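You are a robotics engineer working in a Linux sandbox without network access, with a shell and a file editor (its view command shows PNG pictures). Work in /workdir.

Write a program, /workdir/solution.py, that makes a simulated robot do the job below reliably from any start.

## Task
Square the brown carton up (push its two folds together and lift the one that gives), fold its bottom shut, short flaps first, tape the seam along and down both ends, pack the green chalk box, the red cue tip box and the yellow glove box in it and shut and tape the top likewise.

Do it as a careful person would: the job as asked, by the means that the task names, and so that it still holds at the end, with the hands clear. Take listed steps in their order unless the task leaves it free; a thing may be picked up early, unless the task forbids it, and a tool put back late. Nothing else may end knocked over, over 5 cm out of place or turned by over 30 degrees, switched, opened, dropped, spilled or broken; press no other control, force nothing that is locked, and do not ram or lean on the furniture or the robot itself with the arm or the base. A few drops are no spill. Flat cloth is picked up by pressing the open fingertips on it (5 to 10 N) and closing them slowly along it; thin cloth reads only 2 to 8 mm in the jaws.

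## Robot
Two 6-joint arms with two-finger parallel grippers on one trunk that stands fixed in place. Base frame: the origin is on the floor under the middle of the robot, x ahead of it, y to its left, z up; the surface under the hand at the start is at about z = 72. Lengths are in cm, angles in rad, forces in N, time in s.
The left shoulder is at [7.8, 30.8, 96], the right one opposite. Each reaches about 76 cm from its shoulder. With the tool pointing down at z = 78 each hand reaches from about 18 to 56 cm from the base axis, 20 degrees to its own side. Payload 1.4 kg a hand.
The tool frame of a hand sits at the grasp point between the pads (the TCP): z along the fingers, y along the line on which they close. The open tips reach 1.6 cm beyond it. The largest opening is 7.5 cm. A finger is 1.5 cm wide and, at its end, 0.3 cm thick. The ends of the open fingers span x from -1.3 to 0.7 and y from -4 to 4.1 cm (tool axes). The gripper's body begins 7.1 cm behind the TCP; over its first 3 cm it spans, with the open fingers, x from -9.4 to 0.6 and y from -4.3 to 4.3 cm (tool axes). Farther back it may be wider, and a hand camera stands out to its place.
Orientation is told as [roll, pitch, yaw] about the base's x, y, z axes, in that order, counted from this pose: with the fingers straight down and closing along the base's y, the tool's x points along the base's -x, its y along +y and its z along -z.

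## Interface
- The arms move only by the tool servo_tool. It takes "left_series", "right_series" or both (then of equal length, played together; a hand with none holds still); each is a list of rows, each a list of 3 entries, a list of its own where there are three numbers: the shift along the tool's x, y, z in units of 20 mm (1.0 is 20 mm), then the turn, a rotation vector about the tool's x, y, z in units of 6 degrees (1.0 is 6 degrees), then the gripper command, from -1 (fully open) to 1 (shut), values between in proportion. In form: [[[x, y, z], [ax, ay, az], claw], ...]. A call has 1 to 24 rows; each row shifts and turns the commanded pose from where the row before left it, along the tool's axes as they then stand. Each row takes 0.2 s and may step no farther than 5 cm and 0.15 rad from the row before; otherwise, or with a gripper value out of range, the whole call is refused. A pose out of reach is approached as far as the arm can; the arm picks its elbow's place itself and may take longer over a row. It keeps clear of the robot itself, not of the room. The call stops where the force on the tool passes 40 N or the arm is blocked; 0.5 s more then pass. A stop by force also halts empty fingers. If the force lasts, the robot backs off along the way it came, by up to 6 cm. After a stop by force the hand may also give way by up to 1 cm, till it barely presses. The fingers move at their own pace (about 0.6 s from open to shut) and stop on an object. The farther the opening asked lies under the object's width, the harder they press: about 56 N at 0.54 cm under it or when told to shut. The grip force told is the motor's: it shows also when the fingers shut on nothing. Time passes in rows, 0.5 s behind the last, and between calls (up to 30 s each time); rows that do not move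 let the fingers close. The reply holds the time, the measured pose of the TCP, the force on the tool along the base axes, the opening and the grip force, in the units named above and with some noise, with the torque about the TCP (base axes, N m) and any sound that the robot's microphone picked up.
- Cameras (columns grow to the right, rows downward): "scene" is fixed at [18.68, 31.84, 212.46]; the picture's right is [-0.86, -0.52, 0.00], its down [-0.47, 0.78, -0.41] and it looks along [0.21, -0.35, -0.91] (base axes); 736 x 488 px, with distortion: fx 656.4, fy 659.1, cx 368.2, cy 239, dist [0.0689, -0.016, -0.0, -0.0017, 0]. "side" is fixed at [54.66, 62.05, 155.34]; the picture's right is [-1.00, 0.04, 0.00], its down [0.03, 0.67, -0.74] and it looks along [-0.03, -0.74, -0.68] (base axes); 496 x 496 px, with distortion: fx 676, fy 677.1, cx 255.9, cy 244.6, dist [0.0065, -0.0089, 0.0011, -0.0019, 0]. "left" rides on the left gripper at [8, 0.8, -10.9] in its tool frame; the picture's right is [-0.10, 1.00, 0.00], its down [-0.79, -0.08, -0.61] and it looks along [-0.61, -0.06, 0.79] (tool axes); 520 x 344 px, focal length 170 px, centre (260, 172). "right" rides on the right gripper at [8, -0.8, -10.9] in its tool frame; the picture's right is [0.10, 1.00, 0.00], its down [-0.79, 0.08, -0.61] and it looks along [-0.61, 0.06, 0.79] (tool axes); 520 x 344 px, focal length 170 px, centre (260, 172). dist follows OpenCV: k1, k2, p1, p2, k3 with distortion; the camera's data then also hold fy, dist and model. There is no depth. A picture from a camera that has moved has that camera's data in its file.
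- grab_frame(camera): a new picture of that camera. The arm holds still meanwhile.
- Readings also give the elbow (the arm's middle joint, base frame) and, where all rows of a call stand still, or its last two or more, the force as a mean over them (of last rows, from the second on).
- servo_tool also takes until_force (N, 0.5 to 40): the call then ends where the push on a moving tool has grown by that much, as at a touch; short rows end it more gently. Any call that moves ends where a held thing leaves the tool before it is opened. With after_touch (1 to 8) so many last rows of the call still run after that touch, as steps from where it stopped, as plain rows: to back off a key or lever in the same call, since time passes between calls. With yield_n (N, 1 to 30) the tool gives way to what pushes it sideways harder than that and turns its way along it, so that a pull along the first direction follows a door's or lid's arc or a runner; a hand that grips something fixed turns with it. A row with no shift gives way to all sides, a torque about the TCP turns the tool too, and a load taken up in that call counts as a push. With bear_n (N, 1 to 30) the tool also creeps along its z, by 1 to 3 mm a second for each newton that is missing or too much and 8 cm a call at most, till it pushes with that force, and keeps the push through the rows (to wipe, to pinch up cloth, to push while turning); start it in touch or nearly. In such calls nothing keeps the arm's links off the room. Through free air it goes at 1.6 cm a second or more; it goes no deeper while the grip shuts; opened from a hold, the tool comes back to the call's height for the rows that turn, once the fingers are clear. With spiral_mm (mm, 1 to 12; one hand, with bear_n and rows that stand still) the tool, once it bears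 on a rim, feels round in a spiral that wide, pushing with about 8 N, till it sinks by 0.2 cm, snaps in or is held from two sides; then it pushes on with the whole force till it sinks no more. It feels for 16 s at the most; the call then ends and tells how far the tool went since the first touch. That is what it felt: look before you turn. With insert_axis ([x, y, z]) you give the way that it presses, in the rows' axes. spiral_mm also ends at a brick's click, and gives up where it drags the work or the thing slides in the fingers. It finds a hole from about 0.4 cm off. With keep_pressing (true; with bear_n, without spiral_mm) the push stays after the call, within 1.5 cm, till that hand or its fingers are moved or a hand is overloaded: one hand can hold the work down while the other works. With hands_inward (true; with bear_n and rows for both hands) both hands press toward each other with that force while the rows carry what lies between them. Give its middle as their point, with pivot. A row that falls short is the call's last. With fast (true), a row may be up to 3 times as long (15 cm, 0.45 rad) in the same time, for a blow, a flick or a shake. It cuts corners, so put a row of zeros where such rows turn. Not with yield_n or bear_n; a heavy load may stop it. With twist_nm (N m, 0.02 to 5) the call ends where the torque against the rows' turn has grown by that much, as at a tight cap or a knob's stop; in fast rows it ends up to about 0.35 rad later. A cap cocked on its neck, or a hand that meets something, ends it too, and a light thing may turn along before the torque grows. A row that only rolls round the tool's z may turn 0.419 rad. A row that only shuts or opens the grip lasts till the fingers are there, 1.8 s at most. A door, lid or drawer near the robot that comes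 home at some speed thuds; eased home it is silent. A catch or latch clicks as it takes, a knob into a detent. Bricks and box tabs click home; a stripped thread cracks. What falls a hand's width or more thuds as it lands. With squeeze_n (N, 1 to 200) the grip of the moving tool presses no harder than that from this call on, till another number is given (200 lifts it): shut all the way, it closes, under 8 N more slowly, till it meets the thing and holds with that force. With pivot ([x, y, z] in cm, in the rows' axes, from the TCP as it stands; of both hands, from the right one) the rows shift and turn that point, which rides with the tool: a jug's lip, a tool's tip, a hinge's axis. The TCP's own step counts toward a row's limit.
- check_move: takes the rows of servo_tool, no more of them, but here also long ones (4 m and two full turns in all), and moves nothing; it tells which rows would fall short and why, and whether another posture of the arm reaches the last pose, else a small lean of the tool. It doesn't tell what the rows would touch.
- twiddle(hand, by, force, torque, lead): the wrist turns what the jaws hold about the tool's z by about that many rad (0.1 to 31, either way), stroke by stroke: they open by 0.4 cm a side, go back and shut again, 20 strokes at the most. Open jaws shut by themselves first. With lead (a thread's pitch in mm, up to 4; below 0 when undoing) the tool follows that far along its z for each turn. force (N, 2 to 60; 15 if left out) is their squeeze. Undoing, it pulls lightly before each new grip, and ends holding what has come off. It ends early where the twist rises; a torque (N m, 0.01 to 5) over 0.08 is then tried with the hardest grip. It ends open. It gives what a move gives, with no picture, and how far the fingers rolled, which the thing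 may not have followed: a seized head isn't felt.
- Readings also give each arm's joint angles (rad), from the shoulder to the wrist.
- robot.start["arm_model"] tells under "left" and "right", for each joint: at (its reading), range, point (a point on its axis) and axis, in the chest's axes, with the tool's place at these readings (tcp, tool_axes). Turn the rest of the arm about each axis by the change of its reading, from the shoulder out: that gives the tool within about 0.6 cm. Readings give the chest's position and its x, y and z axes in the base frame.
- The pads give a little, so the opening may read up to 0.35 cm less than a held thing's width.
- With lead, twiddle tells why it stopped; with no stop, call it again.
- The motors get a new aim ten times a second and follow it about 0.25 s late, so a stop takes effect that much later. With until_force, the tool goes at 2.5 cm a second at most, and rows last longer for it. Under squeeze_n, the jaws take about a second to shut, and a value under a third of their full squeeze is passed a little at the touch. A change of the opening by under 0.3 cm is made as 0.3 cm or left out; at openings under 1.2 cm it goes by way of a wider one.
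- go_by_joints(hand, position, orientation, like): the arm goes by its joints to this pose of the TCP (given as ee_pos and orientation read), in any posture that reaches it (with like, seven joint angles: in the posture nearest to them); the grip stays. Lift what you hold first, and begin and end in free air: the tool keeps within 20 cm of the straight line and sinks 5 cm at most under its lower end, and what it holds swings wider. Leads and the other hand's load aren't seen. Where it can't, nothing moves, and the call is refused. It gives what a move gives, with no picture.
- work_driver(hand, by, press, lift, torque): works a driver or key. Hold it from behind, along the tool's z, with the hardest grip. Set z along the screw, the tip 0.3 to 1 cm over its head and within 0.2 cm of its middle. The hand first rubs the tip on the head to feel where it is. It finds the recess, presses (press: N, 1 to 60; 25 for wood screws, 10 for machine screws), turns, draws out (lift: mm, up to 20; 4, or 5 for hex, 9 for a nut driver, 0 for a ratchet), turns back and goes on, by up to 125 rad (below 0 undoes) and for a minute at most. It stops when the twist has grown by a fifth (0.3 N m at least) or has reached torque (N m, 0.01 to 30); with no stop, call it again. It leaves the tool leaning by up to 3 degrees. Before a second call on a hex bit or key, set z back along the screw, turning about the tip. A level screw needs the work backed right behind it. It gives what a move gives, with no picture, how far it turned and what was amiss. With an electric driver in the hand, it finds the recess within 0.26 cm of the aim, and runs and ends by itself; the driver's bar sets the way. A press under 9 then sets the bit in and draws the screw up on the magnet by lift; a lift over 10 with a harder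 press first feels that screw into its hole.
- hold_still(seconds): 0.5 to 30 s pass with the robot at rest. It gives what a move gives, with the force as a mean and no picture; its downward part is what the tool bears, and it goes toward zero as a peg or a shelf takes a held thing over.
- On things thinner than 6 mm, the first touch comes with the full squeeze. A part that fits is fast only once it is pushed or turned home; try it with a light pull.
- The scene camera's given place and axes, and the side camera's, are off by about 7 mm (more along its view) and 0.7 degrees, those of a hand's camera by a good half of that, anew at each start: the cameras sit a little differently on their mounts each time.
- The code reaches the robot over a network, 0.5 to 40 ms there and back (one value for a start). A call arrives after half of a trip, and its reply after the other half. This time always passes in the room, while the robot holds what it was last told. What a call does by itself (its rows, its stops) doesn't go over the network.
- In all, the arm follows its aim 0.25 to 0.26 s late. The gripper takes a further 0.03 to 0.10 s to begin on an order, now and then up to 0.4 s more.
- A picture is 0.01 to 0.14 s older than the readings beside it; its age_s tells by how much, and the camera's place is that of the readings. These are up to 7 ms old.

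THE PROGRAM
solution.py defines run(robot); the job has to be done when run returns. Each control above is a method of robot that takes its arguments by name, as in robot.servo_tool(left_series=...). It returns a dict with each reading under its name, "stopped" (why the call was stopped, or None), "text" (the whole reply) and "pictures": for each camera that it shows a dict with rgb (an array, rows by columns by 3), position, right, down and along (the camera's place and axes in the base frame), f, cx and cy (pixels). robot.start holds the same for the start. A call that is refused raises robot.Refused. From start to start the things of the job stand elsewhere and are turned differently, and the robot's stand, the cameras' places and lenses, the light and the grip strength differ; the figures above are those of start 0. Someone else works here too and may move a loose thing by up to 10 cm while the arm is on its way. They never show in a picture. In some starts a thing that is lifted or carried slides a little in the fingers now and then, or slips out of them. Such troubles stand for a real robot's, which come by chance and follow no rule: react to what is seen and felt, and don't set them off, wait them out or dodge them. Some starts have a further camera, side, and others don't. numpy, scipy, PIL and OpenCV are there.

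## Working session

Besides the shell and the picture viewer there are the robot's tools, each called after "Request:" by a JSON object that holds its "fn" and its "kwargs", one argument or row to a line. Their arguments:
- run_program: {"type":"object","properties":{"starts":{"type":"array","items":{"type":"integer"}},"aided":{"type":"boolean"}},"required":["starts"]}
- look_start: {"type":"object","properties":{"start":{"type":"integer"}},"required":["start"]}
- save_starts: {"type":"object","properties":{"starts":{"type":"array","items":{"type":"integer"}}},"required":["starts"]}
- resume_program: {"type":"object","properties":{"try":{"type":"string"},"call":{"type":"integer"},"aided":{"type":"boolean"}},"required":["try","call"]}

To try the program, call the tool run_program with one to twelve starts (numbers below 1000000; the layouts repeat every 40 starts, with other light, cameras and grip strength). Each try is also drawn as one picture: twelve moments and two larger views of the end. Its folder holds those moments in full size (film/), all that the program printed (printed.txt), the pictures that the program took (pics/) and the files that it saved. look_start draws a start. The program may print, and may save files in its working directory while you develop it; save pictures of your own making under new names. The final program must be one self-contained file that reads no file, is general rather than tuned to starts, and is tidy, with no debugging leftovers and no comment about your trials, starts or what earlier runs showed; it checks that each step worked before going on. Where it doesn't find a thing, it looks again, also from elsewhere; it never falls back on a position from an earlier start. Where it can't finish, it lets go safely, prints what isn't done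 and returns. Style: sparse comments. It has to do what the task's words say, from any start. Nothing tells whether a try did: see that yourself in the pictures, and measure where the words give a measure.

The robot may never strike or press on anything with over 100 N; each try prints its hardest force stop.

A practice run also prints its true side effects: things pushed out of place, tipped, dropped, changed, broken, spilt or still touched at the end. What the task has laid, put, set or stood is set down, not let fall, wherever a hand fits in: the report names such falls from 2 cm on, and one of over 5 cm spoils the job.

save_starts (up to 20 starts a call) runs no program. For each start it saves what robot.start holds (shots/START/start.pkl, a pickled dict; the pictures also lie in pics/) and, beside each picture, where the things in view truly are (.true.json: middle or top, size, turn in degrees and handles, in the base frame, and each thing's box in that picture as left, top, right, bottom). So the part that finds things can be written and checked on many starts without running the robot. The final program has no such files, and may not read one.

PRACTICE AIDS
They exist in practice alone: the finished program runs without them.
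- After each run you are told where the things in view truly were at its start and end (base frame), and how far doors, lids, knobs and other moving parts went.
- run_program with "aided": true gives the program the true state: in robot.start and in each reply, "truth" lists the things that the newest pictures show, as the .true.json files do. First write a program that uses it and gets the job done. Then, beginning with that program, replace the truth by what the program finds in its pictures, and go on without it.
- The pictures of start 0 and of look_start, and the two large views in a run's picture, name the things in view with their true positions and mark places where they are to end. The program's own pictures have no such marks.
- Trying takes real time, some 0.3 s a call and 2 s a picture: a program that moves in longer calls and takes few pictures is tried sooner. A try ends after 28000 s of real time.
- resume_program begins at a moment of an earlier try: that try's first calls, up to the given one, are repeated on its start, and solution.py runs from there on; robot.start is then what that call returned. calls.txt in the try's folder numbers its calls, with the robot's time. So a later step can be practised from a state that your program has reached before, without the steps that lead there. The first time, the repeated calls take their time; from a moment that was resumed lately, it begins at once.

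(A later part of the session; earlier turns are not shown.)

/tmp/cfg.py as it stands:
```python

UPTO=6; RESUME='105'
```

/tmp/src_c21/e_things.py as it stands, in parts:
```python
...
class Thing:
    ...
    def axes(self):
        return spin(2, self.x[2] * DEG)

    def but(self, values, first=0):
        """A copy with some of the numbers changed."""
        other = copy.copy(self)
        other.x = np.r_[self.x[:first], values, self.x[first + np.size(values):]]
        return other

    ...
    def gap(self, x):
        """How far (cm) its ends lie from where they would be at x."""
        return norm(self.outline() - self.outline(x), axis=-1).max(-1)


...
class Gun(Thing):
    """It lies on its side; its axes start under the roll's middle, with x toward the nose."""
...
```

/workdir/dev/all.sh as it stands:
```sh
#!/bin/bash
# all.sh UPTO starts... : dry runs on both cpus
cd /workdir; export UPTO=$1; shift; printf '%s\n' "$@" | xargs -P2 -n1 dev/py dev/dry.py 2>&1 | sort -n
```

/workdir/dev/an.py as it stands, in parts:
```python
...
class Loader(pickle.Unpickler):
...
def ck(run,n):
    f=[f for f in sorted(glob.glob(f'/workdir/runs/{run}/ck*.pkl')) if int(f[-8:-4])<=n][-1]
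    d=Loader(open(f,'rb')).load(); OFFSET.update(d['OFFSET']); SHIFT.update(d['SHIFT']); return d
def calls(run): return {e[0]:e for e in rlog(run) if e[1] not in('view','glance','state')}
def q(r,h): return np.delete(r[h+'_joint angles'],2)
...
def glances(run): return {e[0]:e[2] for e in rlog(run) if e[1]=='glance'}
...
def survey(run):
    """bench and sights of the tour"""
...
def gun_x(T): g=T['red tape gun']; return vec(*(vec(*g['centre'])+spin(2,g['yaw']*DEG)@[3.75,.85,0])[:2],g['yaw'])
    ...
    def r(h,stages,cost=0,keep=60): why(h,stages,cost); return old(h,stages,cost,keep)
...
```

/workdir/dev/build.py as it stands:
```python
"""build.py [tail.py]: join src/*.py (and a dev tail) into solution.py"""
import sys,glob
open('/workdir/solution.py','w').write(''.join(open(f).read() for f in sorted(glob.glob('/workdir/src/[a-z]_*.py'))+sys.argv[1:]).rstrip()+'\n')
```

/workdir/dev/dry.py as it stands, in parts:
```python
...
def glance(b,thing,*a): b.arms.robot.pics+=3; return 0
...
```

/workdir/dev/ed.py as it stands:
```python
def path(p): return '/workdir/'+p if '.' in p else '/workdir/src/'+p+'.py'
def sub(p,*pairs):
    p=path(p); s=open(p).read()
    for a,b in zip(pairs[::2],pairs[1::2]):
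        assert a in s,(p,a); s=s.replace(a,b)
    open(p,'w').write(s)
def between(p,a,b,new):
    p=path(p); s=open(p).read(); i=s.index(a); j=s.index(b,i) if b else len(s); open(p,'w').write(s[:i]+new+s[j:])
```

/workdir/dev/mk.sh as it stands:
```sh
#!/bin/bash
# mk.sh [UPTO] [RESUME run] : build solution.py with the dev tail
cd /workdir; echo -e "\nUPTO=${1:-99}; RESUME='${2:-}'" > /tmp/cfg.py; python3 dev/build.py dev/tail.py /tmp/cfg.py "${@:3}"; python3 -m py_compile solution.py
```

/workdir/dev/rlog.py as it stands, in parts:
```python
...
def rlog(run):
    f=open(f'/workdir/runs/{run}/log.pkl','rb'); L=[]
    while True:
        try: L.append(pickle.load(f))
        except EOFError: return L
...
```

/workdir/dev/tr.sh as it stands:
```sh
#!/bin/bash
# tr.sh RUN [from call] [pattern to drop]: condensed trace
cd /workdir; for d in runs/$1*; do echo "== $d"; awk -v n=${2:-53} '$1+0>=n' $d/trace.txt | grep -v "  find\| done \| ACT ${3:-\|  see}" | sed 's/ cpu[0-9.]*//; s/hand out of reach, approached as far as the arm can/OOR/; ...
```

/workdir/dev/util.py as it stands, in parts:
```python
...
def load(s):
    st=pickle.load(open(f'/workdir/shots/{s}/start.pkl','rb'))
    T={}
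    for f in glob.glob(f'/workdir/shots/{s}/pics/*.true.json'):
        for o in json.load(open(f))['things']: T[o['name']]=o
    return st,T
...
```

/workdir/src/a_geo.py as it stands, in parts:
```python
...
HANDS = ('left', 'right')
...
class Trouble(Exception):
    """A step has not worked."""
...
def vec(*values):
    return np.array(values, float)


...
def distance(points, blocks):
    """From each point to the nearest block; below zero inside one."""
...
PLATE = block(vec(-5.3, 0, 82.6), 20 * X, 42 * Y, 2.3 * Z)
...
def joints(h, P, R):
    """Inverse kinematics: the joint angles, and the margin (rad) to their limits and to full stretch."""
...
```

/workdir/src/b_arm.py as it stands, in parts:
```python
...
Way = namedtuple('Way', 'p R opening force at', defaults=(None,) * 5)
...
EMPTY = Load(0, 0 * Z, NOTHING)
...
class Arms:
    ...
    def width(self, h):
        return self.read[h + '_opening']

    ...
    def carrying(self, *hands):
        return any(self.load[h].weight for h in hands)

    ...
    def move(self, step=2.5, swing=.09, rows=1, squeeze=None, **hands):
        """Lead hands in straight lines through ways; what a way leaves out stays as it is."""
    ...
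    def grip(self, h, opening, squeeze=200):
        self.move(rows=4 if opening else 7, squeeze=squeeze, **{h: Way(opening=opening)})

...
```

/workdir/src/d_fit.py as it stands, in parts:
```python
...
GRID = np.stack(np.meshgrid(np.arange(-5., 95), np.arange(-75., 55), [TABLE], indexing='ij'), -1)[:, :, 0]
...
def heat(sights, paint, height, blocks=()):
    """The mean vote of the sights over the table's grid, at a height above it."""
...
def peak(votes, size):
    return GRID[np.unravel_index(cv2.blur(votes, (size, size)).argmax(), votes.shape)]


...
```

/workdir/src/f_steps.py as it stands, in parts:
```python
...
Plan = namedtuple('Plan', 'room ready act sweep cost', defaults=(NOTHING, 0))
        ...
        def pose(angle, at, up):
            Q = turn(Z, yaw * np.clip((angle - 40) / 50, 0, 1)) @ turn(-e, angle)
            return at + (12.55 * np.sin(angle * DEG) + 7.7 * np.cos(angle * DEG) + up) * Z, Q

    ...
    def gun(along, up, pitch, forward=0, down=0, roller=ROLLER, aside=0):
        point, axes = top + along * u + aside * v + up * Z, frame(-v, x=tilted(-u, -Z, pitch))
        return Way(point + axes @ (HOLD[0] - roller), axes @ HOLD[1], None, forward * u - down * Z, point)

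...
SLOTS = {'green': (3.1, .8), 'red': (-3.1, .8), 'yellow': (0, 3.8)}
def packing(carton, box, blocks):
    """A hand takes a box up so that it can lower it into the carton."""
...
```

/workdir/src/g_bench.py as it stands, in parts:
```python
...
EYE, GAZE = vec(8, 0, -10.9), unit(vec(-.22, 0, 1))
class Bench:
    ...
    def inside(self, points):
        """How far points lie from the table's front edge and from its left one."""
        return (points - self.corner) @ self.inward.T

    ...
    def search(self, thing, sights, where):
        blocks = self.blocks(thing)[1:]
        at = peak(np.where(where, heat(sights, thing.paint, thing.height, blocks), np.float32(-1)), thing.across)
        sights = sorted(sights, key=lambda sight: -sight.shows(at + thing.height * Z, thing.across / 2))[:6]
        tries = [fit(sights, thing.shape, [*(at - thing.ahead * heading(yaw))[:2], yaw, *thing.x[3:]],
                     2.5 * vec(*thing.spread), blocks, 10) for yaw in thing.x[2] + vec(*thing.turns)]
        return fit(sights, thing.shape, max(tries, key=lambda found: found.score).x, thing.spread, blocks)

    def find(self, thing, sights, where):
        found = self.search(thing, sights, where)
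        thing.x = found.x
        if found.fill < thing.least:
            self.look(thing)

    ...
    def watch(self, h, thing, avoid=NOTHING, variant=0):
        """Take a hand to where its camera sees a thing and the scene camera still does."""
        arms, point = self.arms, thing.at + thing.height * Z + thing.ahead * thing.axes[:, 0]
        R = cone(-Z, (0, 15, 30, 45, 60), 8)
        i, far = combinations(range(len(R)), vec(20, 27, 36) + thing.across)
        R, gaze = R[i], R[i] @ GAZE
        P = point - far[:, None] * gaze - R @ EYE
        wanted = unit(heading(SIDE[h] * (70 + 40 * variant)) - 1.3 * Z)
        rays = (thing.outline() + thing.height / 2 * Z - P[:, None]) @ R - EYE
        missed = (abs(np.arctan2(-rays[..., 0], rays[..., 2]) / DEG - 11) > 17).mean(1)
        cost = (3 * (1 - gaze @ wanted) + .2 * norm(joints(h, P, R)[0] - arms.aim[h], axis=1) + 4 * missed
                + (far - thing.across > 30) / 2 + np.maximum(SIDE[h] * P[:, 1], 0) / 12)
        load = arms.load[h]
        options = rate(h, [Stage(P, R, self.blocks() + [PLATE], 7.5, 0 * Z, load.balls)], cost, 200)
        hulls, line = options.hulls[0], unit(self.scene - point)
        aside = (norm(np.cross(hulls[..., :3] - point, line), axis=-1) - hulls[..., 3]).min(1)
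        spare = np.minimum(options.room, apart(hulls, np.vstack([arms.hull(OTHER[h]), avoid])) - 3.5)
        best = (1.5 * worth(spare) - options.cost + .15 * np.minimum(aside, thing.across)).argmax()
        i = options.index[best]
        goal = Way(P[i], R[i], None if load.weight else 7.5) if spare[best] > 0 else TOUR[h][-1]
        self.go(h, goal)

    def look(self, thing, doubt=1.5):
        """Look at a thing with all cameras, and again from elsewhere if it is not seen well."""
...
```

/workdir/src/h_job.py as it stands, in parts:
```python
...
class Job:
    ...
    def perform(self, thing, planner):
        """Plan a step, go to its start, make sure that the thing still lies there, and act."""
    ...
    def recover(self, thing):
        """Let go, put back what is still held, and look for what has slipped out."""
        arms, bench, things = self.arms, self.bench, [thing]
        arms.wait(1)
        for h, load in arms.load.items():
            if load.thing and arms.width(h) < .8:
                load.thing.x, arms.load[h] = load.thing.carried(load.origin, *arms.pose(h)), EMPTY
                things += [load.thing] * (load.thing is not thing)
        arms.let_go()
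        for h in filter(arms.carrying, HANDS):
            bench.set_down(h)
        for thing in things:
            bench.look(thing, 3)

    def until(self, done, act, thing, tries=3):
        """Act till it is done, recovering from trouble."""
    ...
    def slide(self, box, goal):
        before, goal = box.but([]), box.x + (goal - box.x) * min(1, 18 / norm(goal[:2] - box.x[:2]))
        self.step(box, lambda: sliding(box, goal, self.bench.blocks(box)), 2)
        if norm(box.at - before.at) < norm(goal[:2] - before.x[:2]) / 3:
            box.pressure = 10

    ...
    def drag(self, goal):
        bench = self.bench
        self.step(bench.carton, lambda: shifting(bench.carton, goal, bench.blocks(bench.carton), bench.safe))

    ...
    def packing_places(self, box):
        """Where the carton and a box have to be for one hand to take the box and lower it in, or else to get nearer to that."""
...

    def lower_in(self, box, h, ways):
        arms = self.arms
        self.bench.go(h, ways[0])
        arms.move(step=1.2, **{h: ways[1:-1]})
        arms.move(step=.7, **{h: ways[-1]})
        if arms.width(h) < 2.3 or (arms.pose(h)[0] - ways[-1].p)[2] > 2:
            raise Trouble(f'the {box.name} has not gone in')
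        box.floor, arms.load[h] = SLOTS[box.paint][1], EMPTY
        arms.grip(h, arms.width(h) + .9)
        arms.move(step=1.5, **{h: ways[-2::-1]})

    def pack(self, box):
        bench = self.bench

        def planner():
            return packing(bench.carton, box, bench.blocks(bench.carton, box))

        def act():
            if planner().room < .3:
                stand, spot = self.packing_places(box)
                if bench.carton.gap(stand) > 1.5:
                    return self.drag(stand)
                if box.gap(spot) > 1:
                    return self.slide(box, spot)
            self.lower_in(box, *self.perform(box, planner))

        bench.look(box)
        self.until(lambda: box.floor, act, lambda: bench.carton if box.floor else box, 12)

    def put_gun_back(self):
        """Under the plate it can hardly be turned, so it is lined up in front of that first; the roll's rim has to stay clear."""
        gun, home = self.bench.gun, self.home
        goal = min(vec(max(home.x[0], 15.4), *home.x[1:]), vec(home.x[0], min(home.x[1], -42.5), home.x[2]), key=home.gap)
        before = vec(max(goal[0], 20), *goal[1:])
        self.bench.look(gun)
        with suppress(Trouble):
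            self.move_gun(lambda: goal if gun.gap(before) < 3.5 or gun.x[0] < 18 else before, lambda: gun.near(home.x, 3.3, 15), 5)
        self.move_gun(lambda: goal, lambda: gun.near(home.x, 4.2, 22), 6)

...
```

```bash
cd /workdir; sed -n '1,17p;/^def sliding/,/^def packing/p' src/f_steps.py; cat /tmp/dry_a.txt; cat dev/dry.py
```

```text
# ---------------------------------------------------------------- opening the carton

# A step as planned: the least room it leaves, where the hands begin, the action, and the room that a lone hand takes.
Plan = namedtuple('Plan', 'room ready act sweep cost', defaults=(NOTHING, 0))
FREE = Way(force=0 * Z)


def lone(options, ready, act):
    return Plan(options.room[0], ready, act, np.vstack([hulls[0] for hulls in options.hulls]), options.cost[0])


def better(plans):
    return max(plans, key=lambda plan: worth(plan.room) - plan.cost)


def sliding(box, goal, blocks):
    """A fingertip presses on a box and drags it; it presses behind the middle lest the box tip over."""
    shift, plans = vec(*goal[:2], TABLE) - box.at, []
    pull, R = unit(shift), tacky(cone(-Z, (0, 20, 35, 45, 55, 65), 24))
    P = tcp(box.at + box.height * Z - 1.3 * box.axes[:, 1] * np.clip(2 * pull @ box.axes[:, 1], -1, 1), R, -Z)
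    for h in HANDS:
        options = rate(h, [Stage(P + 2.5 * Z, R, blocks), Stage(P + Z, R, blocks + box.blocks(), 0, -7 * Z)]
                       + [Stage(P + u * shift, R, blocks, 0, -7 * Z + 3 * pull) for u in (.5, 1)], 2 * R[:, 2, 2] + 2, 1)
        i = options.index[0]

        def act(arms, h=h, p=P[i]):
            press_and_drag(arms, h, p, shift, box.pressure)
            return box.but(goal[:2])

        plans.append(lone(options, {h: Way(P[i] + 2.5 * Z, R[i], 0)}, act))
    return better(plans)


def grasps(box, flip, lean, offset):
    """Poses of a hand that takes a box by its long sides."""
    along = flip[:, None] * box.axes[:, 0]
    return box.at + (box.height - .2) * Z + offset[:, None] * along, frame(tilted(-Z, along, lean), x=along)


def picking(options, h, box, p, R, then):
    """The plan for picking a box up; its action tells the hand and what is to follow."""
    def act(arms):
        arms.move(step=1.2, **{h: Way(p)})
        arms.grip(h, 0, 15)
        if not 2.3 < arms.width(h) < 6.3:
            raise Trouble(f'the fingers have not closed on the {box.name}')
        spine = (box.at + box.height / 2 * Z - p + np.outer((-1, 0, 1), box.axes[:, 0]) * (box.size[0] / 2 - 2)) @ R
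        arms.load[h] = Load(1.5, spine[1], np.c_[spine, [3.1] * 3], box, Way(p, R, 7.5))
        arms.move(step=1.5, **{h: Way(p + 6 * Z)})
        return h, *then

    return lone(options, {h: Way(p + 5 * Z, R, 7.5)}, act)


def lifting(box, goal, blocks):
    """A hand takes a box up so that it can set it down at the goal."""
    flip, turned, lean, offset = combinations((1, -1), (0, 180), np.arange(-40, 41, 10), (-2, 0, 2))
    (grasp, G), Q, plans = grasps(box, flip, lean, offset), turn(Z, goal[2] + turned - box.x[2]), []
    P, R = vec(*goal[:2], TABLE) + apply(Q, grasp - box.at), Q @ G
    for h in HANDS:
        options = rate(h, [Stage(p + up * Z, r, blocks, 7.5) for p, r in ((grasp, G), (P, R)) for up in (0, 7)],
                       abs(lean) / 30 + abs(offset) / 8, 1)
        i = options.index[0]
        plans.append(picking(options, h, box, grasp[i], G[i], [Way(P[i], R[i], 7.5)]))
    return better(plans)


# How far from the middle line and how high each box is to lie: two side by side, and the third across them.
SLOTS = {'green': (3.1, .8), 'red': (-3.1, .8), 'yellow': (0, 3.8)}


def packing(carton, box, blocks):
"""dry.py starts...: the job on a kinematic robot; perception returns what the steps expect"""
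import sys,time,traceback,os; sys.path.insert(0,'/workdir/dev')
os.environ['OMP_NUM_THREADS']=os.environ['OPENBLAS_NUM_THREADS']='1'
from rlog import src
import util,numpy as np,pickle
G=src(); globals().update(G)
class Fake:
    class Refused(Exception): pass
    def __init__(s,n):
        st,s.T=util.load(n); s.start=st; s.t=0; s.calls=0; s.warn={}; s.tag=''; s.sq={h:0 for h in HANDS}
        s.q={h:np.delete(st[h+'_joint angles'],2) for h in HANDS}; s.c={h:chain(h,s.q[h])[:2] for h in HANDS}; s.o={h:7.5 for h in HANDS}
    def read(s):
        r=dict(t=round(s.t,1),stopped=None,text='')
        for h in HANDS:
            a=s.job.arms; r.update({h+'_joint angles':np.insert(s.q[h],2,0),h+'_opening':s.o[h]})
        return r
    def servo_tool(s,left_series=None,right_series=None,**k):
        S={h:v for h,v in (('left',left_series),('right',right_series)) if v}; s.calls+=1
        for i in range(len(next(iter(S.values())))):
            for h,v in S.items():
                d,a,c=map(np.array,v[i]); p,R=s.c[h]
                assert norm(d)*2<5 and norm(a)*6*DEG<.15,('row too long',h,i,d,a)
                s.c[h]=(p+R@d*2,R@Rotation.from_rotvec(a*6*DEG).as_matrix()); s.o[h]=float((1-c)*3.75); s.q[h],m=joints(h,*s.c[h])
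                s.sq[h]=k.get('squeeze_n',s.sq[h] if s.o[h]==0 else 0)
                if s.o[h]==0 and s.sq[h] in (15,200): s.o[h]=5 if s.sq[h]==15 else 2
                for n,x in (('limit',10*m+.1),('guard',guard(h,s.q[h],s.o[h])+.5)):
                    if x<0: key=s.tag+' '+h[0]+n; s.warn[key]=min(s.warn.get(key,0),round(float(x),1))
            x=apart(*[hull(chain(h,s.q[h])) for h in HANDS]); s.t+=.2
            if x<-1 and os.environ.get('TB'): print(round(x,1),[(f.name,f.lineno) for f in traceback.extract_stack()[-6:-1]],s.q)
            if x<.3: key=s.tag+' arms'; s.warn[key]=min(s.warn.get(key,9),round(float(x),1))
        s.t+=.5; return s.read()
    def hold_still(s,seconds): s.t+=seconds; return s.read()
class Stuck(Exception): pass
def say(*a):
    if os.environ.get('TB'): traceback.print_exc(limit=-3)
    r=Fake.now; r.log.append('!'+str(a[-1])[-14:].replace(' ','_'))
    if sum(x[0]=='!' for x in r.log)==1: save(r.job,'%d_first'%r.n)
    if sum(x==r.log[-1] for x in r.log[-7:])>=3: raise Stuck(a[-1])
G['print']=say
class Saver(pickle.Pickler):
    def persistent_id(s,o):
        if isinstance(o,type) and (G.get(o.__name__) is o and o.__module__ in('builtins',Job.__module__) and o.__name__ not in dir(__builtins__) or o is Fake): return o.__name__
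class Loader(pickle.Unpickler):
    def persistent_load(s,k): return globals()[k]
def save(job,name):
    os.makedirs('/tmp/dry',exist_ok=True)
    with open('/tmp/dry/%s.pkl'%name,'wb') as f: Saver(f).dump(job)
def load(name):
    job=Loader(open('/tmp/dry/%s.pkl'%name,'rb')).load(); Fake.now=job.arms.robot; Fake.now.log=[]; return job
Arms.angles=lambda s,h: s.aim[h] if h in s.aim else np.delete(s.read[h+'_joint angles'],2)
Arms.reset=lambda s,h,f=Arms.reset:(f(s,h),s.unsure.update({h:False}))
edges=pickle.load(open('/workdir/dev/edges.pkl','rb')); edges[38]=vec(48,34,72),heading(-45)
def survey(b):
    r=b.arms.robot; T=r.T; c,e,t=util.flat(T); b.carton.x=vec(*c[:2],bearing(e),2); g=T['red tape gun']
    b.gun.x=vec(*(vec(*g['centre'])+spin(2,g['yaw']*DEG)@[3.75,.85,0])[:2],g['yaw'])
    for box in b.boxes: o=[v for k,v in T.items() if k.startswith(box.paint) and k.endswith('box')][0]; box.x=vec(*o['centre'][:2],o['yaw'])
    for h in HANDS: b.arms.glide(**{h:[TOUR[h][-1]]})
    b.corner,away=edges[r.n]; L=T.get('carton leaflet'); tent=[]
    L=L or dict(yaw=-135,centre=b.corner+57*away+38*np.cross(away,Z))
    if L:
        w=heading(L['yaw']+90); al=np.cross(Z,w); mid=vec(*L['centre'][:2],TABLE)-9.64*w; slope=13.25*Z+4.82*w; back=4*unit(np.cross(slope,al)); back*=np.sign(back@w)
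        tent=[block(mid+slope+back,22*al,slope,back),block(mid+15*w+13.25*Z,22*al,5*w,13.25*Z)]
    b.furnish(away,tent); b.loose=[b.carton,b.gun,*b.boxes]; b.fence()
Bench.survey=survey
def glance(b,thing,*a): b.arms.robot.pics+=3; return 0
def identify(b,*s): b.loose[b.loose.index(b.carton)]=b.carton=s[0]; b.look(b.carton)
Bench.identify=identify
Bench.slip=lambda b:np.zeros(3); Arms.heard=property(lambda a:'rip snap' if sys._getframe(1).f_code.co_name=='act' else 'rip',lambda a,x:None)
Bench.glance=glance; Bench.tape_seen=lambda b,c:np.ones(6)
def perform(job,thing,planner,f=Job.perform):
    def p():
        plan=planner(); r=job.arms.robot; name=plan.act.__qualname__.split('.')[0]; name='packing' if name=='picking' and job.bench.carton.__dict__.get('upright') else name; r.tag=name
        r.log.append('%s%s:%.1f'%(name[:5] if 'fold' not in name[:4] else name[8:13],thing.name[0] if isinstance(thing,Box) else '',plan.room)); return plan
    return f(job,thing,p)
Job.perform=perform
def one(n,upto=99,first=0):
    if first: job=load('%d_%d'%(n,first)); r=Fake.now
    else: r=Fake.now=Fake(n); r.n=n; r.log=[]; r.pics=0; job=r.job=Job(r); r.start=None
    t=time.time(); ok='ok'
    for i,(name,step) in list(enumerate(job.steps()))[first:upto]:
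        r.tag=name; save(job,'%d_%d'%(n,i))
        try: step()
        except (Trouble,Stuck) as e: ok='FAIL %d %s: %s'%(i,name,e); break
        except Exception: ok='CRASH '+name+traceback.format_exc()[-600:]; break
    save(job,'%d_%s'%(n,min(upto,13) if ok=='ok' else 'fail'))
    print(n,ok,'t%.0f pics%d cpu%.0f'%(r.t,r.pics,time.time()-t),' '.join(r.log)[-200:] if ok!='ok' or os.environ.get('V') else ' '.join(x for x in r.log if x[0]=='!' or float(x.split(':')[1])<0),r.warn or '',flush=True); return job
if __name__=='__main__':
    for n in sys.argv[1:]: one(int(n),int(os.environ.get('UPTO',99)),int(os.environ.get('FROM',0)))
```

```bash
cd /workdir; cat dev/rlog.py | head -40; grep -n "^def " dev/an.py; dev/tr.sh 105_start99 560 '\|XX' | head -24; sed -n '/^def joints/,/^def /p' src/a_geo.py
```

```text
import pickle,runpy,numpy as np,glob
np.set_printoptions(precision=2,suppress=True,linewidth=170)
def rlog(run):
    f=open(f'/workdir/runs/{run}/log.pkl','rb'); L=[]
    while True:
        try: L.append(pickle.load(f))
        except EOFError: return L
def src():
    G={}; exec(''.join(open(f).read() for f in sorted(glob.glob('/workdir/src/[a-z]_*.py'))),G); return G
9:def ck(run,n):
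12:def calls(run): return {e[0]:e for e in rlog(run) if e[1] not in('view','glance','state')}
13:def q(r,h): return np.delete(r[h+'_joint angles'],2)
14:def views(run,L=None):
19:def moves(run,a,b,hands=HANDS,frame_=None):
28:def glances(run): return {e[0]:e[2] for e in rlog(run) if e[1]=='glance'}
29:def flatframe(run,n):
31:def survey(run):
41:def draw(v,shape,x,col=(0,255,0),im=None,k=1):
45:def crop(im,v,p,r,k=1,size=300):
47:def sheet(ims,cols,name='a'):
49:def gun_x(T): g=T['red tape gun']; return vec(*(vec(*g['centre'])+spin(2,g['yaw']*DEG)@[3.75,.85,0])[:2],g['yaw'])
50:def acts(run,name):
56:def why(h,stages,cost=0,top=1):
67:def explain(f,G=None):
73:def showglance(run,n,r=20,size=330,true=True):
== runs/105_start99
 573 1085 see yellow box off0.4 [52.4 -10.8 40.4] err [-0.2 -0.3 1.4] z1.7 tilt0 f0.77/3.1
 573 1085 plan picking right room0.5
 577 1088 see yellow box off2.2 [50.7 -12.0 39.4] err [-1.9 -1.5 0.4] z1.7 tilt0 f0.55/1.7
 577 1088 plan picking right room0.5
 581 1090 see yellow box off2.3 [52.5 -10.6 39.7] err [-0.1 -0.1 0.7] z1.7 tilt0 f0.46/2.1
 581 1090 plan picking right room0.3
 585 1093 see yellow box off1.3 [51.4 -11.3 39.2] err [-1.2 -0.8 0.2] z1.7 tilt0 f0.61/1.7
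 585 1093 plan picking right room0.5
 594 1114 STEP 9 folding its top shut
 594 1114 plan shifting right room3.0
 598 1121 see carton None [30.4 -3.7 161.4 2.0 0.0 0.0 0.0 -0.0] err [-0.6 -0.3 27.4 -0.3 0.5 -0.1 1.3 -1.3] z5.2 tilt90 f0.40/1.7
 603 1130 see carton off6.8 [30.7 -3.7 134.2 1.9 -0.0 0.0 -0.0 -0.0] err [-0.3 -0.4 0.2 -0.4 0.5 -0.1 1.3 -1.3] z5.2 tilt90 f0.74/3.0 f0.74/3.0
 603 1130 plan shifting left room3.0
 609 1143 see carton off0.5 [30.7 -3.3 133.6 3.3 0.0 0.0 0.0 -0.1] err [-0.3 0.0 -0.4 1.0 0.5 -0.1 1.3 -1.4] z5.2 tilt90 f0.60/2.6
 621 1165 see carton off1.7 [40.7 -0.0 138.3 2.0 0.0 0.0 0.0 -0.1] err [-0.2 -0.4 0.3 -0.8 -0.1 -0.1 1.3 -1.4] z5.2 tilt90 f0.77/3.0
 621 1165 plan folding_shorts left right room2.7
 627 1175 see carton off0.1 [40.8 -0.0 138.1 2.4 0.0 0.0 0.0 -0.1] err [-0.2 -0.4 0.1 -0.4 -0.1 -0.1 1.3 -1.4] z5.2 tilt90 f0.84/2.1
 648 1205 ! [('stopped', 'stopped in row 2 (left hand): the held thing left the tool')]
 661 1229 see carton off1.0 [41.2 0.3 136.0 2.6 92.0 92.0 0.0 -0.1] err [-0.4 -0.3 0.0 -0.3 13.6 30.5 1.3 -0.5] z5.2 tilt90 f0.78/2.8
 661 1229 plan folding_long left right room2.6
 667 1242 see carton off0.1 [41.2 0.4 135.9 2.8 92.0 92.0 0.0 -0.1] err [-0.4 -0.2 -0.1 -0.1 13.6 30.5 1.3 -0.5] z5.2 tilt90 f0.95/1.1
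 675 1250 TROUBLE a flap does not go down
 687 1270 see carton off1.7 [41.7 0.6 140.5 1.3 75.0 75.0 -3.1 -0.1] err [-0.3 -0.4 -0.5 -0.1 -3.2 13.6 -4.5 -0.5] z5.2 tilt90 f0.81/2.8
def joints(h, P, R):
    """Inverse kinematics: the joint angles, and the margin (rad) to their limits and to full stretch."""
    g, fore = SIDE[h], norm(FORE)
    W = P - R @ TOOL - BASE[h] - SHIFT[h]
    swing = np.arctan2(W[..., 1], W[..., 0])
    N = spin(2, -swing) @ R @ AHEAD.T
    yaw, roll = np.arcsin(np.clip(N[..., 1, 0], -1, 1)), np.arctan2(-N[..., 1, 2], N[..., 1, 1])
    pitch = (np.arctan2(-N[..., 2, 0], N[..., 0, 0]) + 2) % (2 * np.pi) - 2
    r, z = np.hypot(W[..., 0], W[..., 1]) - 2 - WRIST * np.cos(pitch), W[..., 2] + WRIST * np.sin(pitch)
    span = np.hypot(r, z)
    knee = np.arccos(np.clip((span ** 2 - UPPER ** 2 - fore ** 2) / (2 * UPPER * fore), -1, 1))
    lift = np.arctan2(r, z) - np.arctan2(fore * np.sin(knee), UPPER + fore * np.cos(knee))
    knee = knee + np.arctan2(FORE[2], FORE[0])
    Q = np.stack([g * swing, lift, knee, pitch - lift - knee + np.pi / 2, np.pi / 2 - g * yaw, g * roll], -1)
    return Q, np.minimum(slack(h, Q), (UPPER + fore - span) / 8)


def spring(h, c, force, moment=0):
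```

```bash
cd /workdir; cat > /tmp/t.py <<'E'
from an import *
run='105_start99'; L=rlog(run); C=calls(run); d=ck(run,0) if 0 else None
V={e[0]:e[2] for e in L if e[1]=='view'}; gl=glances(run)
g=gl[577]; O=g['OFFSET']; S=g['SHIFT']
for n in range(570,586):
    e=C[n]; r=e[3]
    s='%d %s %s'%(n,e[1],e[2].get('camera',''))
    if 'right_joint angles' in r: s+=' q %s ee %s'%(q(r,'right'),np.round(r['right_ee_pos'],1))
    if n in V and V[n]['camera']=='right':
        s+=' toldC %s C %s toldA %s A %s'%(V[n]['told'][0],V[n]['C'],V[n]['told'][1][:,2],V[n]['A'][:,2])
    print(s)
print(O,S)
E
dev/py /tmp/t.py; cat /tmp/dry_a.txt
```

```text
570 go_by_joints  q [ 0.21  0.68  1.35  0.81  1.15 -0.53] ee [ 50.4 -15.8  87.2]
571 grab_frame left
572 grab_frame right toldC [ 43.86 -26.1   92.95] C [ 43.1  -26.34  93.14] toldA [ 0.49  0.77 -0.41] A [ 0.53  0.75 -0.4 ]
573 grab_frame scene
574 servo_tool  q [ 0.38  1.31  0.45  1.44  1.52 -0.33] ee [ 50.1 -13.2  80.2]
575 grab_frame left
576 grab_frame right toldC [ 45.38 -19.19  91.37] C [ 44.38 -19.15  91.35] toldA [ 0.37  0.46 -0.8 ] A [ 0.43  0.44 -0.79]
577 grab_frame scene
578 servo_tool  q [ 0.37  1.1   0.88  1.22  1.53 -0.32] ee [ 47.9 -14.6  79.7]
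579 grab_frame left
580 grab_frame right toldC [ 42.96 -20.42  90.82] C [ 41.93 -20.41  90.8 ] toldA [ 0.37  0.44 -0.82] A [ 0.42  0.42 -0.8 ]
581 grab_frame scene
582 servo_tool  q [ 0.39  1.3   0.44  1.43  1.53 -0.32] ee [ 50.4 -12.7  80.7]
583 grab_frame left
584 grab_frame right toldC [ 45.31 -18.76  91.59] C [ 44.3  -18.71  91.57] toldA [ 0.39  0.46 -0.8 ] A [ 0.45  0.44 -0.78]
585 grab_frame scene
{'left': array([ 0.  ,  0.01,  0.01,  0.02, -0.01, -0.07]), 'right': array([ 0.01,  0.01,  0.  , -0.06,  0.05,  0.01])} {'left': array([ 0.6 , -0.17,  0.19]), 'right': array([-1.7 ,  0.09,  0.46])}
```

```bash
cd /workdir; ls -d runs/*start94; sed -n '31,48p' dev/an.py; cat /tmp/dry_a.txt; cat > /tmp/t.py <<'E'
from an import *
import util
for n in range(40):
    st,T=util.load(n); x=gun_x(T)
    print(n,np.round(x).astype(int).tolist(),end='; ')
E
dev/py /tmp/t.py
```

```text
runs/105_start94
def survey(run):
    """bench and sights of the tour"""
    d=ck(run,max(n for n in [int(f[-8:-4]) for f in glob.glob(f'/workdir/runs/{run}/ck*.pkl')] if n<60)); b=d['job'].bench; V=list(views(run).values())[:23]
    for v in V: v.C,v.A=v.told; OFFSET0={h:OFFSET[h].copy() for h in HANDS}
    S={h:SHIFT[h].copy() for h in HANDS}
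    for v in V:
        if v.camera in HANDS:
            h=v.camera; at,axes=b.eyes.mount[h]; C,A=v.told; v.told=C,A
        v.C,v.A=b.eyes.locate(v,b.eyes.fix[v.camera])
    return d,b,[Sight(v,b.white[v.camera]) for v in V]
def draw(v,shape,x,col=(0,255,0),im=None,k=1):
    im=cv2.resize(v.rgb[...,::-1],None,fx=k,fy=k,interpolation=cv2.INTER_CUBIC) if im is None else im
    for paint,pol in shape(vec(*x)[None]).items(): cv2.polylines(im,np.int32((v.project(pol[0])+.5)*k*16-8),True,col,1,cv2.LINE_AA,4)
    return im
def crop(im,v,p,r,k=1,size=300):
    c=(v.project(p)+.5)*k; r=r*v.f[0]/norm(p-v.C)*k; M=np.float32([[size/2/r,0,size/2-c[0]*size/2/r],[0,size/2/r,size/2-c[1]*size/2/r]]); return cv2.warpAffine(im,M,(size,size),flags=cv2.INTER_CUBIC)
def sheet(ims,cols,name='a'):
    ims=list(ims)+[0*ims[0]]*(-len(ims)%cols); cv2.imwrite(f'/workdir/v/{name}.jpg',np.vstack([np.hstack(ims[i:i+cols]) for i in range(0,len(ims),cols)]))
0 [21, -50, -21]; 1 [25, -48, -46]; 2 [23, -27, -45]; 3 [19, -45, -37]; 4 [20, -51, -64]; 5 [21, -44, -48]; 6 [19, -47, -41]; 7 [26, -51, -53]; 8 [19, -39, -53]; 9 [20, -49, -46]; 10 [32, -45, -37]; 11 [16, -41, -45]; 12 [20, -46, -40]; 13 [15, -33, -23]; 14 [8, -39, -60]; 15 [23, -48, -40]; 16 [18, -46, -40]; 17 [23, -40, -36]; 18 [33, -43, -64]; 19 [17, -43, -53]; 20 [15, -36, -51]; 21 [21, -38, -41]; 22 [24, -35, -23]; 23 [27, -43, -64]; 24 [21, -31, -70]; 25 [25, -39, -40]; 26 [21, -41, -57]; 27 [19, -37, -41]; 28 [18, -45, -22]; 29 [23, -32, -50]; 30 [12, -40, -43]; 31 [16, -41, -60]; 32 [20, -41, -69]; 33 [21, -41, -43]; 34 [29, -56, -33]; 35 [12, -37, -45]; 36 [22, -54, -60]; 37 [23, -30, -33]; 38 [23, -34, -36]; 39 [19, -31, -61]; 
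```

```bash
cd /workdir; cat > /tmp/t.py <<'E'
from an import *
import util
d,b,S=survey('105_start94'); gun=Gun([0,0,-45]); tx=gun_x(d['T']); print(tx,b.gun.x)
b.loose=[b.carton]; b.fixed=b.fixed[:-1]
back, along = np.moveaxis(b.inside(GRID), -1, 0)
table = (back > 0) & (back < 42) & (along > 0)
where=table & (along > 45) & (GRID[..., 1] < -20) & (GRID[..., 0] > 7)
print(b.inside(vec(*tx[:2],72)))
blocks=b.blocks(gun)[1:]
H=np.where(where,heat(S,'roll',4,blocks),np.float32(-1))
print(peak(H,10))
im=np.uint8(np.clip(128+127*heat(S,'roll',4,blocks),0,255))[::-1,::-1]; im2=np.uint8(128+127*H)[::-1,::-1]
cv2.imwrite('v/a.jpg',cv2.resize(np.hstack([im,im2]),None,fx=4,fy=4,interpolation=0))
E
dev/py /tmp/t.py; cat /tmp/dry_a.txt
```

```text
[  8.31 -39.32 -60.  ] [  5.59 -20.92 -13.1 ]
[23.26 73.13]
[ 26. -26.  72.]
```

View /workdir/v/a.jpg

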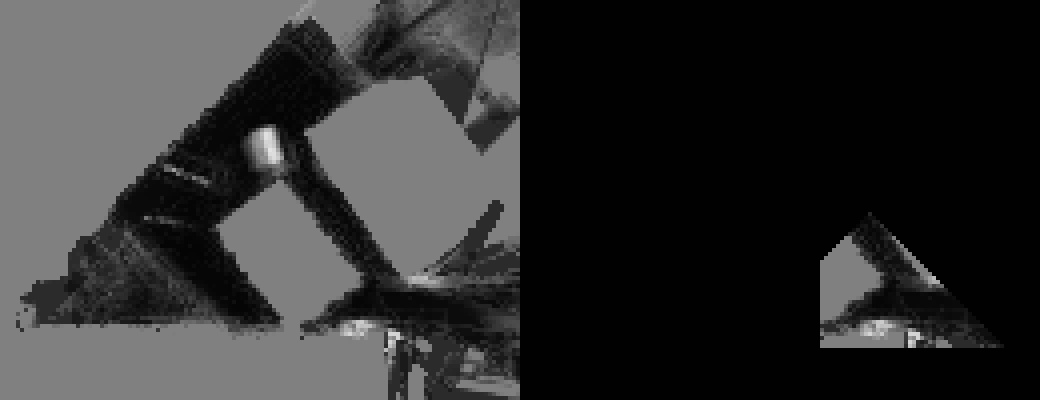

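```bash
cd /workdir; cat > /tmp/e.py <<'E'
from ed import *
sub('g_bench','''        at = peak(np.where(where, heat(sights, thing.paint, thing.height, blocks), np.float32(-1)), thing.across)
        sights = sorted(''','''        votes = np.where(where, heat(sights, thing.paint, thing.height, blocks), np.float32(-1))
        plain, keen = peak(votes, thing.across), peak(np.maximum(votes, 0), thing.across)
        return max((self.search_at(thing, sights, at, blocks) for at in [plain, keen][:1 + (norm(plain - keen) > 5)]),
                   key=lambda found: found.score)

    def search_at(self, thing, sights, at, blocks):
        sights = sorted(''',
'''        if found.fill < thing.least:
            self.look(thing)''','''        if found.fill < thing.least or found.seen < 1.5:
            self.look(thing, 2.5)''',
'''        cost = (3 * (1 - gaze @ wanted) + .2 * norm(joints(h, P, R)[0] - arms.aim[h], axis=1) + 4 * missed
''','''        shaded = distance(np.linspace(point, P + R @ EYE, 16, axis=1), [PLATE]).min(1) < 1
        cost = (3 * (1 - gaze @ wanted) + .2 * norm(joints(h, P, R)[0] - arms.aim[h], axis=1) + 4 * (missed + shaded)
''')
between('h_job','    def lower_in(self','    def put_gun_back','''    def pack(self, box):
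        bench, carton = self.bench, self.bench.carton

        def planner():
            return packing(carton, box, bench.blocks(carton, box))

        def done():
            if not box.floor and (abs((box.at - carton.at) @ carton.axes)[:2] < [9, 6]).all():
                box.floor = SLOTS[box.paint][1]
            return box.floor and not self.arms.carrying(*HANDS)

        def act():
            bench.look(box)
            if planner().room < .3:
                stand, spot = self.packing_places(box)
                if carton.gap(stand) > 1.5:
                    return self.drag(stand)
                if box.gap(spot) > 1:
                    return self.slide(box, spot)
            planned, (h, ways) = carton.but([]), self.perform(box, planner)
            self.perform(carton, lambda: lowering(carton, planned, box, h, ways))

        self.until(done, act, lambda: carton, 12)

''')
open('src/f_steps.py','a').write('''

def lowering(carton, planned, box, h, ways):
    """The held box goes in along ways that were made for the carton as planned."""
    Q = carton.axes @ planned.axes.T
    ways = [Way(carton.at + Q @ (way.p - planned.at), Q @ way.R) for way in ways]

    def act(arms):
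        arms.move(step=1.2, **{h: ways[1:-1]})
        arms.move(step=.7, **{h: ways[-1]})
        if arms.width(h) < 2.3 or (arms.pose(h)[0] - ways[-1].p)[2] > 2:
            raise Trouble(f'the {box.name} has not gone in')
        box.floor, arms.load[h] = SLOTS[box.paint][1], EMPTY
        arms.grip(h, arms.width(h) + .9)
        arms.move(step=1.5, **{h: ways[-2::-1]})

    return Plan(1.5 - planned.gap(carton.x), {h: ways[0]}, act)
''')
sub('h_job','''        for thing in things:
            bench.look(thing, 3)''','''        for thing in things:
            with suppress(Trouble):
                bench.look(thing, 3)''')
E
dev/py /tmp/e.py; sed -n '/def pack(/,/def put_gun/p' src/h_job.py | head -5; grep -n "def put_gun_back" src/h_job.py;  cat > /tmp/t.py <<'E'
from an import *
d,b,S=survey('105_start94'); gun=Gun([0,0,-45]); tx=gun_x(d['T']); print(tx,b.gun.x)
b.loose=[b.carton]; b.fixed=b.fixed[:-1]
back, along = np.moveaxis(b.inside(GRID), -1, 0)
table = (back > 0) & (back < 42) & (along > 0)
where=table & (along > 45) & (GRID[..., 1] < -20) & (GRID[..., 0] > 7)
print(b.search(gun,S,where))
E
dev/py /tmp/t.py; cat /tmp/dry_a.txt
```

```text
    def pack(self, box):
        bench, carton = self.bench, self.bench.carton

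        def planner():
            return packing(carton, box, bench.blocks(carton, box))
489:    def put_gun_back(self):
[  8.31 -39.32 -60.  ] [  5.59 -20.92 -13.1 ]
Fit(x=array([  3.7 , -32.24, -18.52]), fill=np.float64(0.6934784157895285), seen=np.float64(1.1378906727860996), score=np.float64(109.90153185688317))
```

```bash
cd /workdir; cat > /tmp/e.py <<'E'
from ed import *
between('g_bench','    def find(self','    def glance(self','''    def find(self, thing, sights, where):
        found = self.search(thing, sights, where)
        if found.fill > thing.least and found.seen > 1.5:
            thing.x = found.x
        else:
            thing.x[:2] = found.x[:2]
            self.look(thing, 2.5)

''')
E
dev/py /tmp/e.py; sed -n '/def search(/,/def glance/p' src/g_bench.py; sleep 200; cat /tmp/dry_a.txt; ps aux | grep dry.py | head
```

```text
    def search(self, thing, sights, where):
        blocks = self.blocks(thing)[1:]
        votes = np.where(where, heat(sights, thing.paint, thing.height, blocks), np.float32(-1))
        plain, keen = peak(votes, thing.across), peak(np.maximum(votes, 0), thing.across)
        return max((self.search_at(thing, sights, at, blocks) for at in [plain, keen][:1 + (norm(plain - keen) > 5)]),
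                   key=lambda found: found.score)

    def search_at(self, thing, sights, at, blocks):
        sights = sorted(sights, key=lambda sight: -sight.shows(at + thing.height * Z, thing.across / 2))[:6]
        tries = [fit(sights, thing.shape, [*(at - thing.ahead * heading(yaw))[:2], yaw, *thing.x[3:]],
                     2.5 * vec(*thing.spread), blocks, 10) for yaw in thing.x[2] + vec(*thing.turns)]
        return fit(sights, thing.shape, max(tries, key=lambda found: found.score).x, thing.spread, blocks)

    def find(self, thing, sights, where):
        found = self.search(thing, sights, where)
        if found.fill > thing.least and found.seen > 1.5:
            thing.x = found.x
        else:
            thing.x[:2] = found.x[:2]
            self.look(thing, 2.5)

    def glance(self, thing, doubt=1, around=False):
0 ok t914 pics147 cpu61  
2 ok t942 pics153 cpu37  
3 ok t1003 pics171 cpu85  
4 ok t928 pics153 cpu50  
6 ok t934 pics162 cpu46  
7 ok t983 pics183 cpu53  {'squaring rguard': -0.4}

real	2m57.641s
user	4m52.500s
sys	0m22.836s
agent    24367  0.0  0.0   4320  2640 ?        S    09:14   0:00 grep dry.py
```

```bash
cd /workdir; V=1 dev/all.sh 99 8 9; dev/mk.sh
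```

```text
8 ok t883 pics165 cpu45 ong:2.7 nudgi:0.4 takin:2.9 tapin:2.2 slidig:3.0 on_ax:3.0 on_ax:2.8 packig:0.7 lower:1.5 packir:1.9 lower:1.5 slidiy:2.1 packiy:0.5 lower:1.5 short:2.6 long:2.8 long:2.7 takin:3.0 tapin:2.1 nudgi:0.5 
9 ok t1010 pics183 cpu75 kin:2.2 tapin:1.7 on_ax:3.0 on_ax:2.5 packig:0.8 lower:1.5 slidir:2.7 packir:1.9 lower:1.5 shift:2.9 slidiy:1.0 packiy:0.5 lower:1.5 shift:3.0 short:2.9 long:2.6 long:2.7 takin:2.2 tapin:1.9 nudgi:2.5 
```

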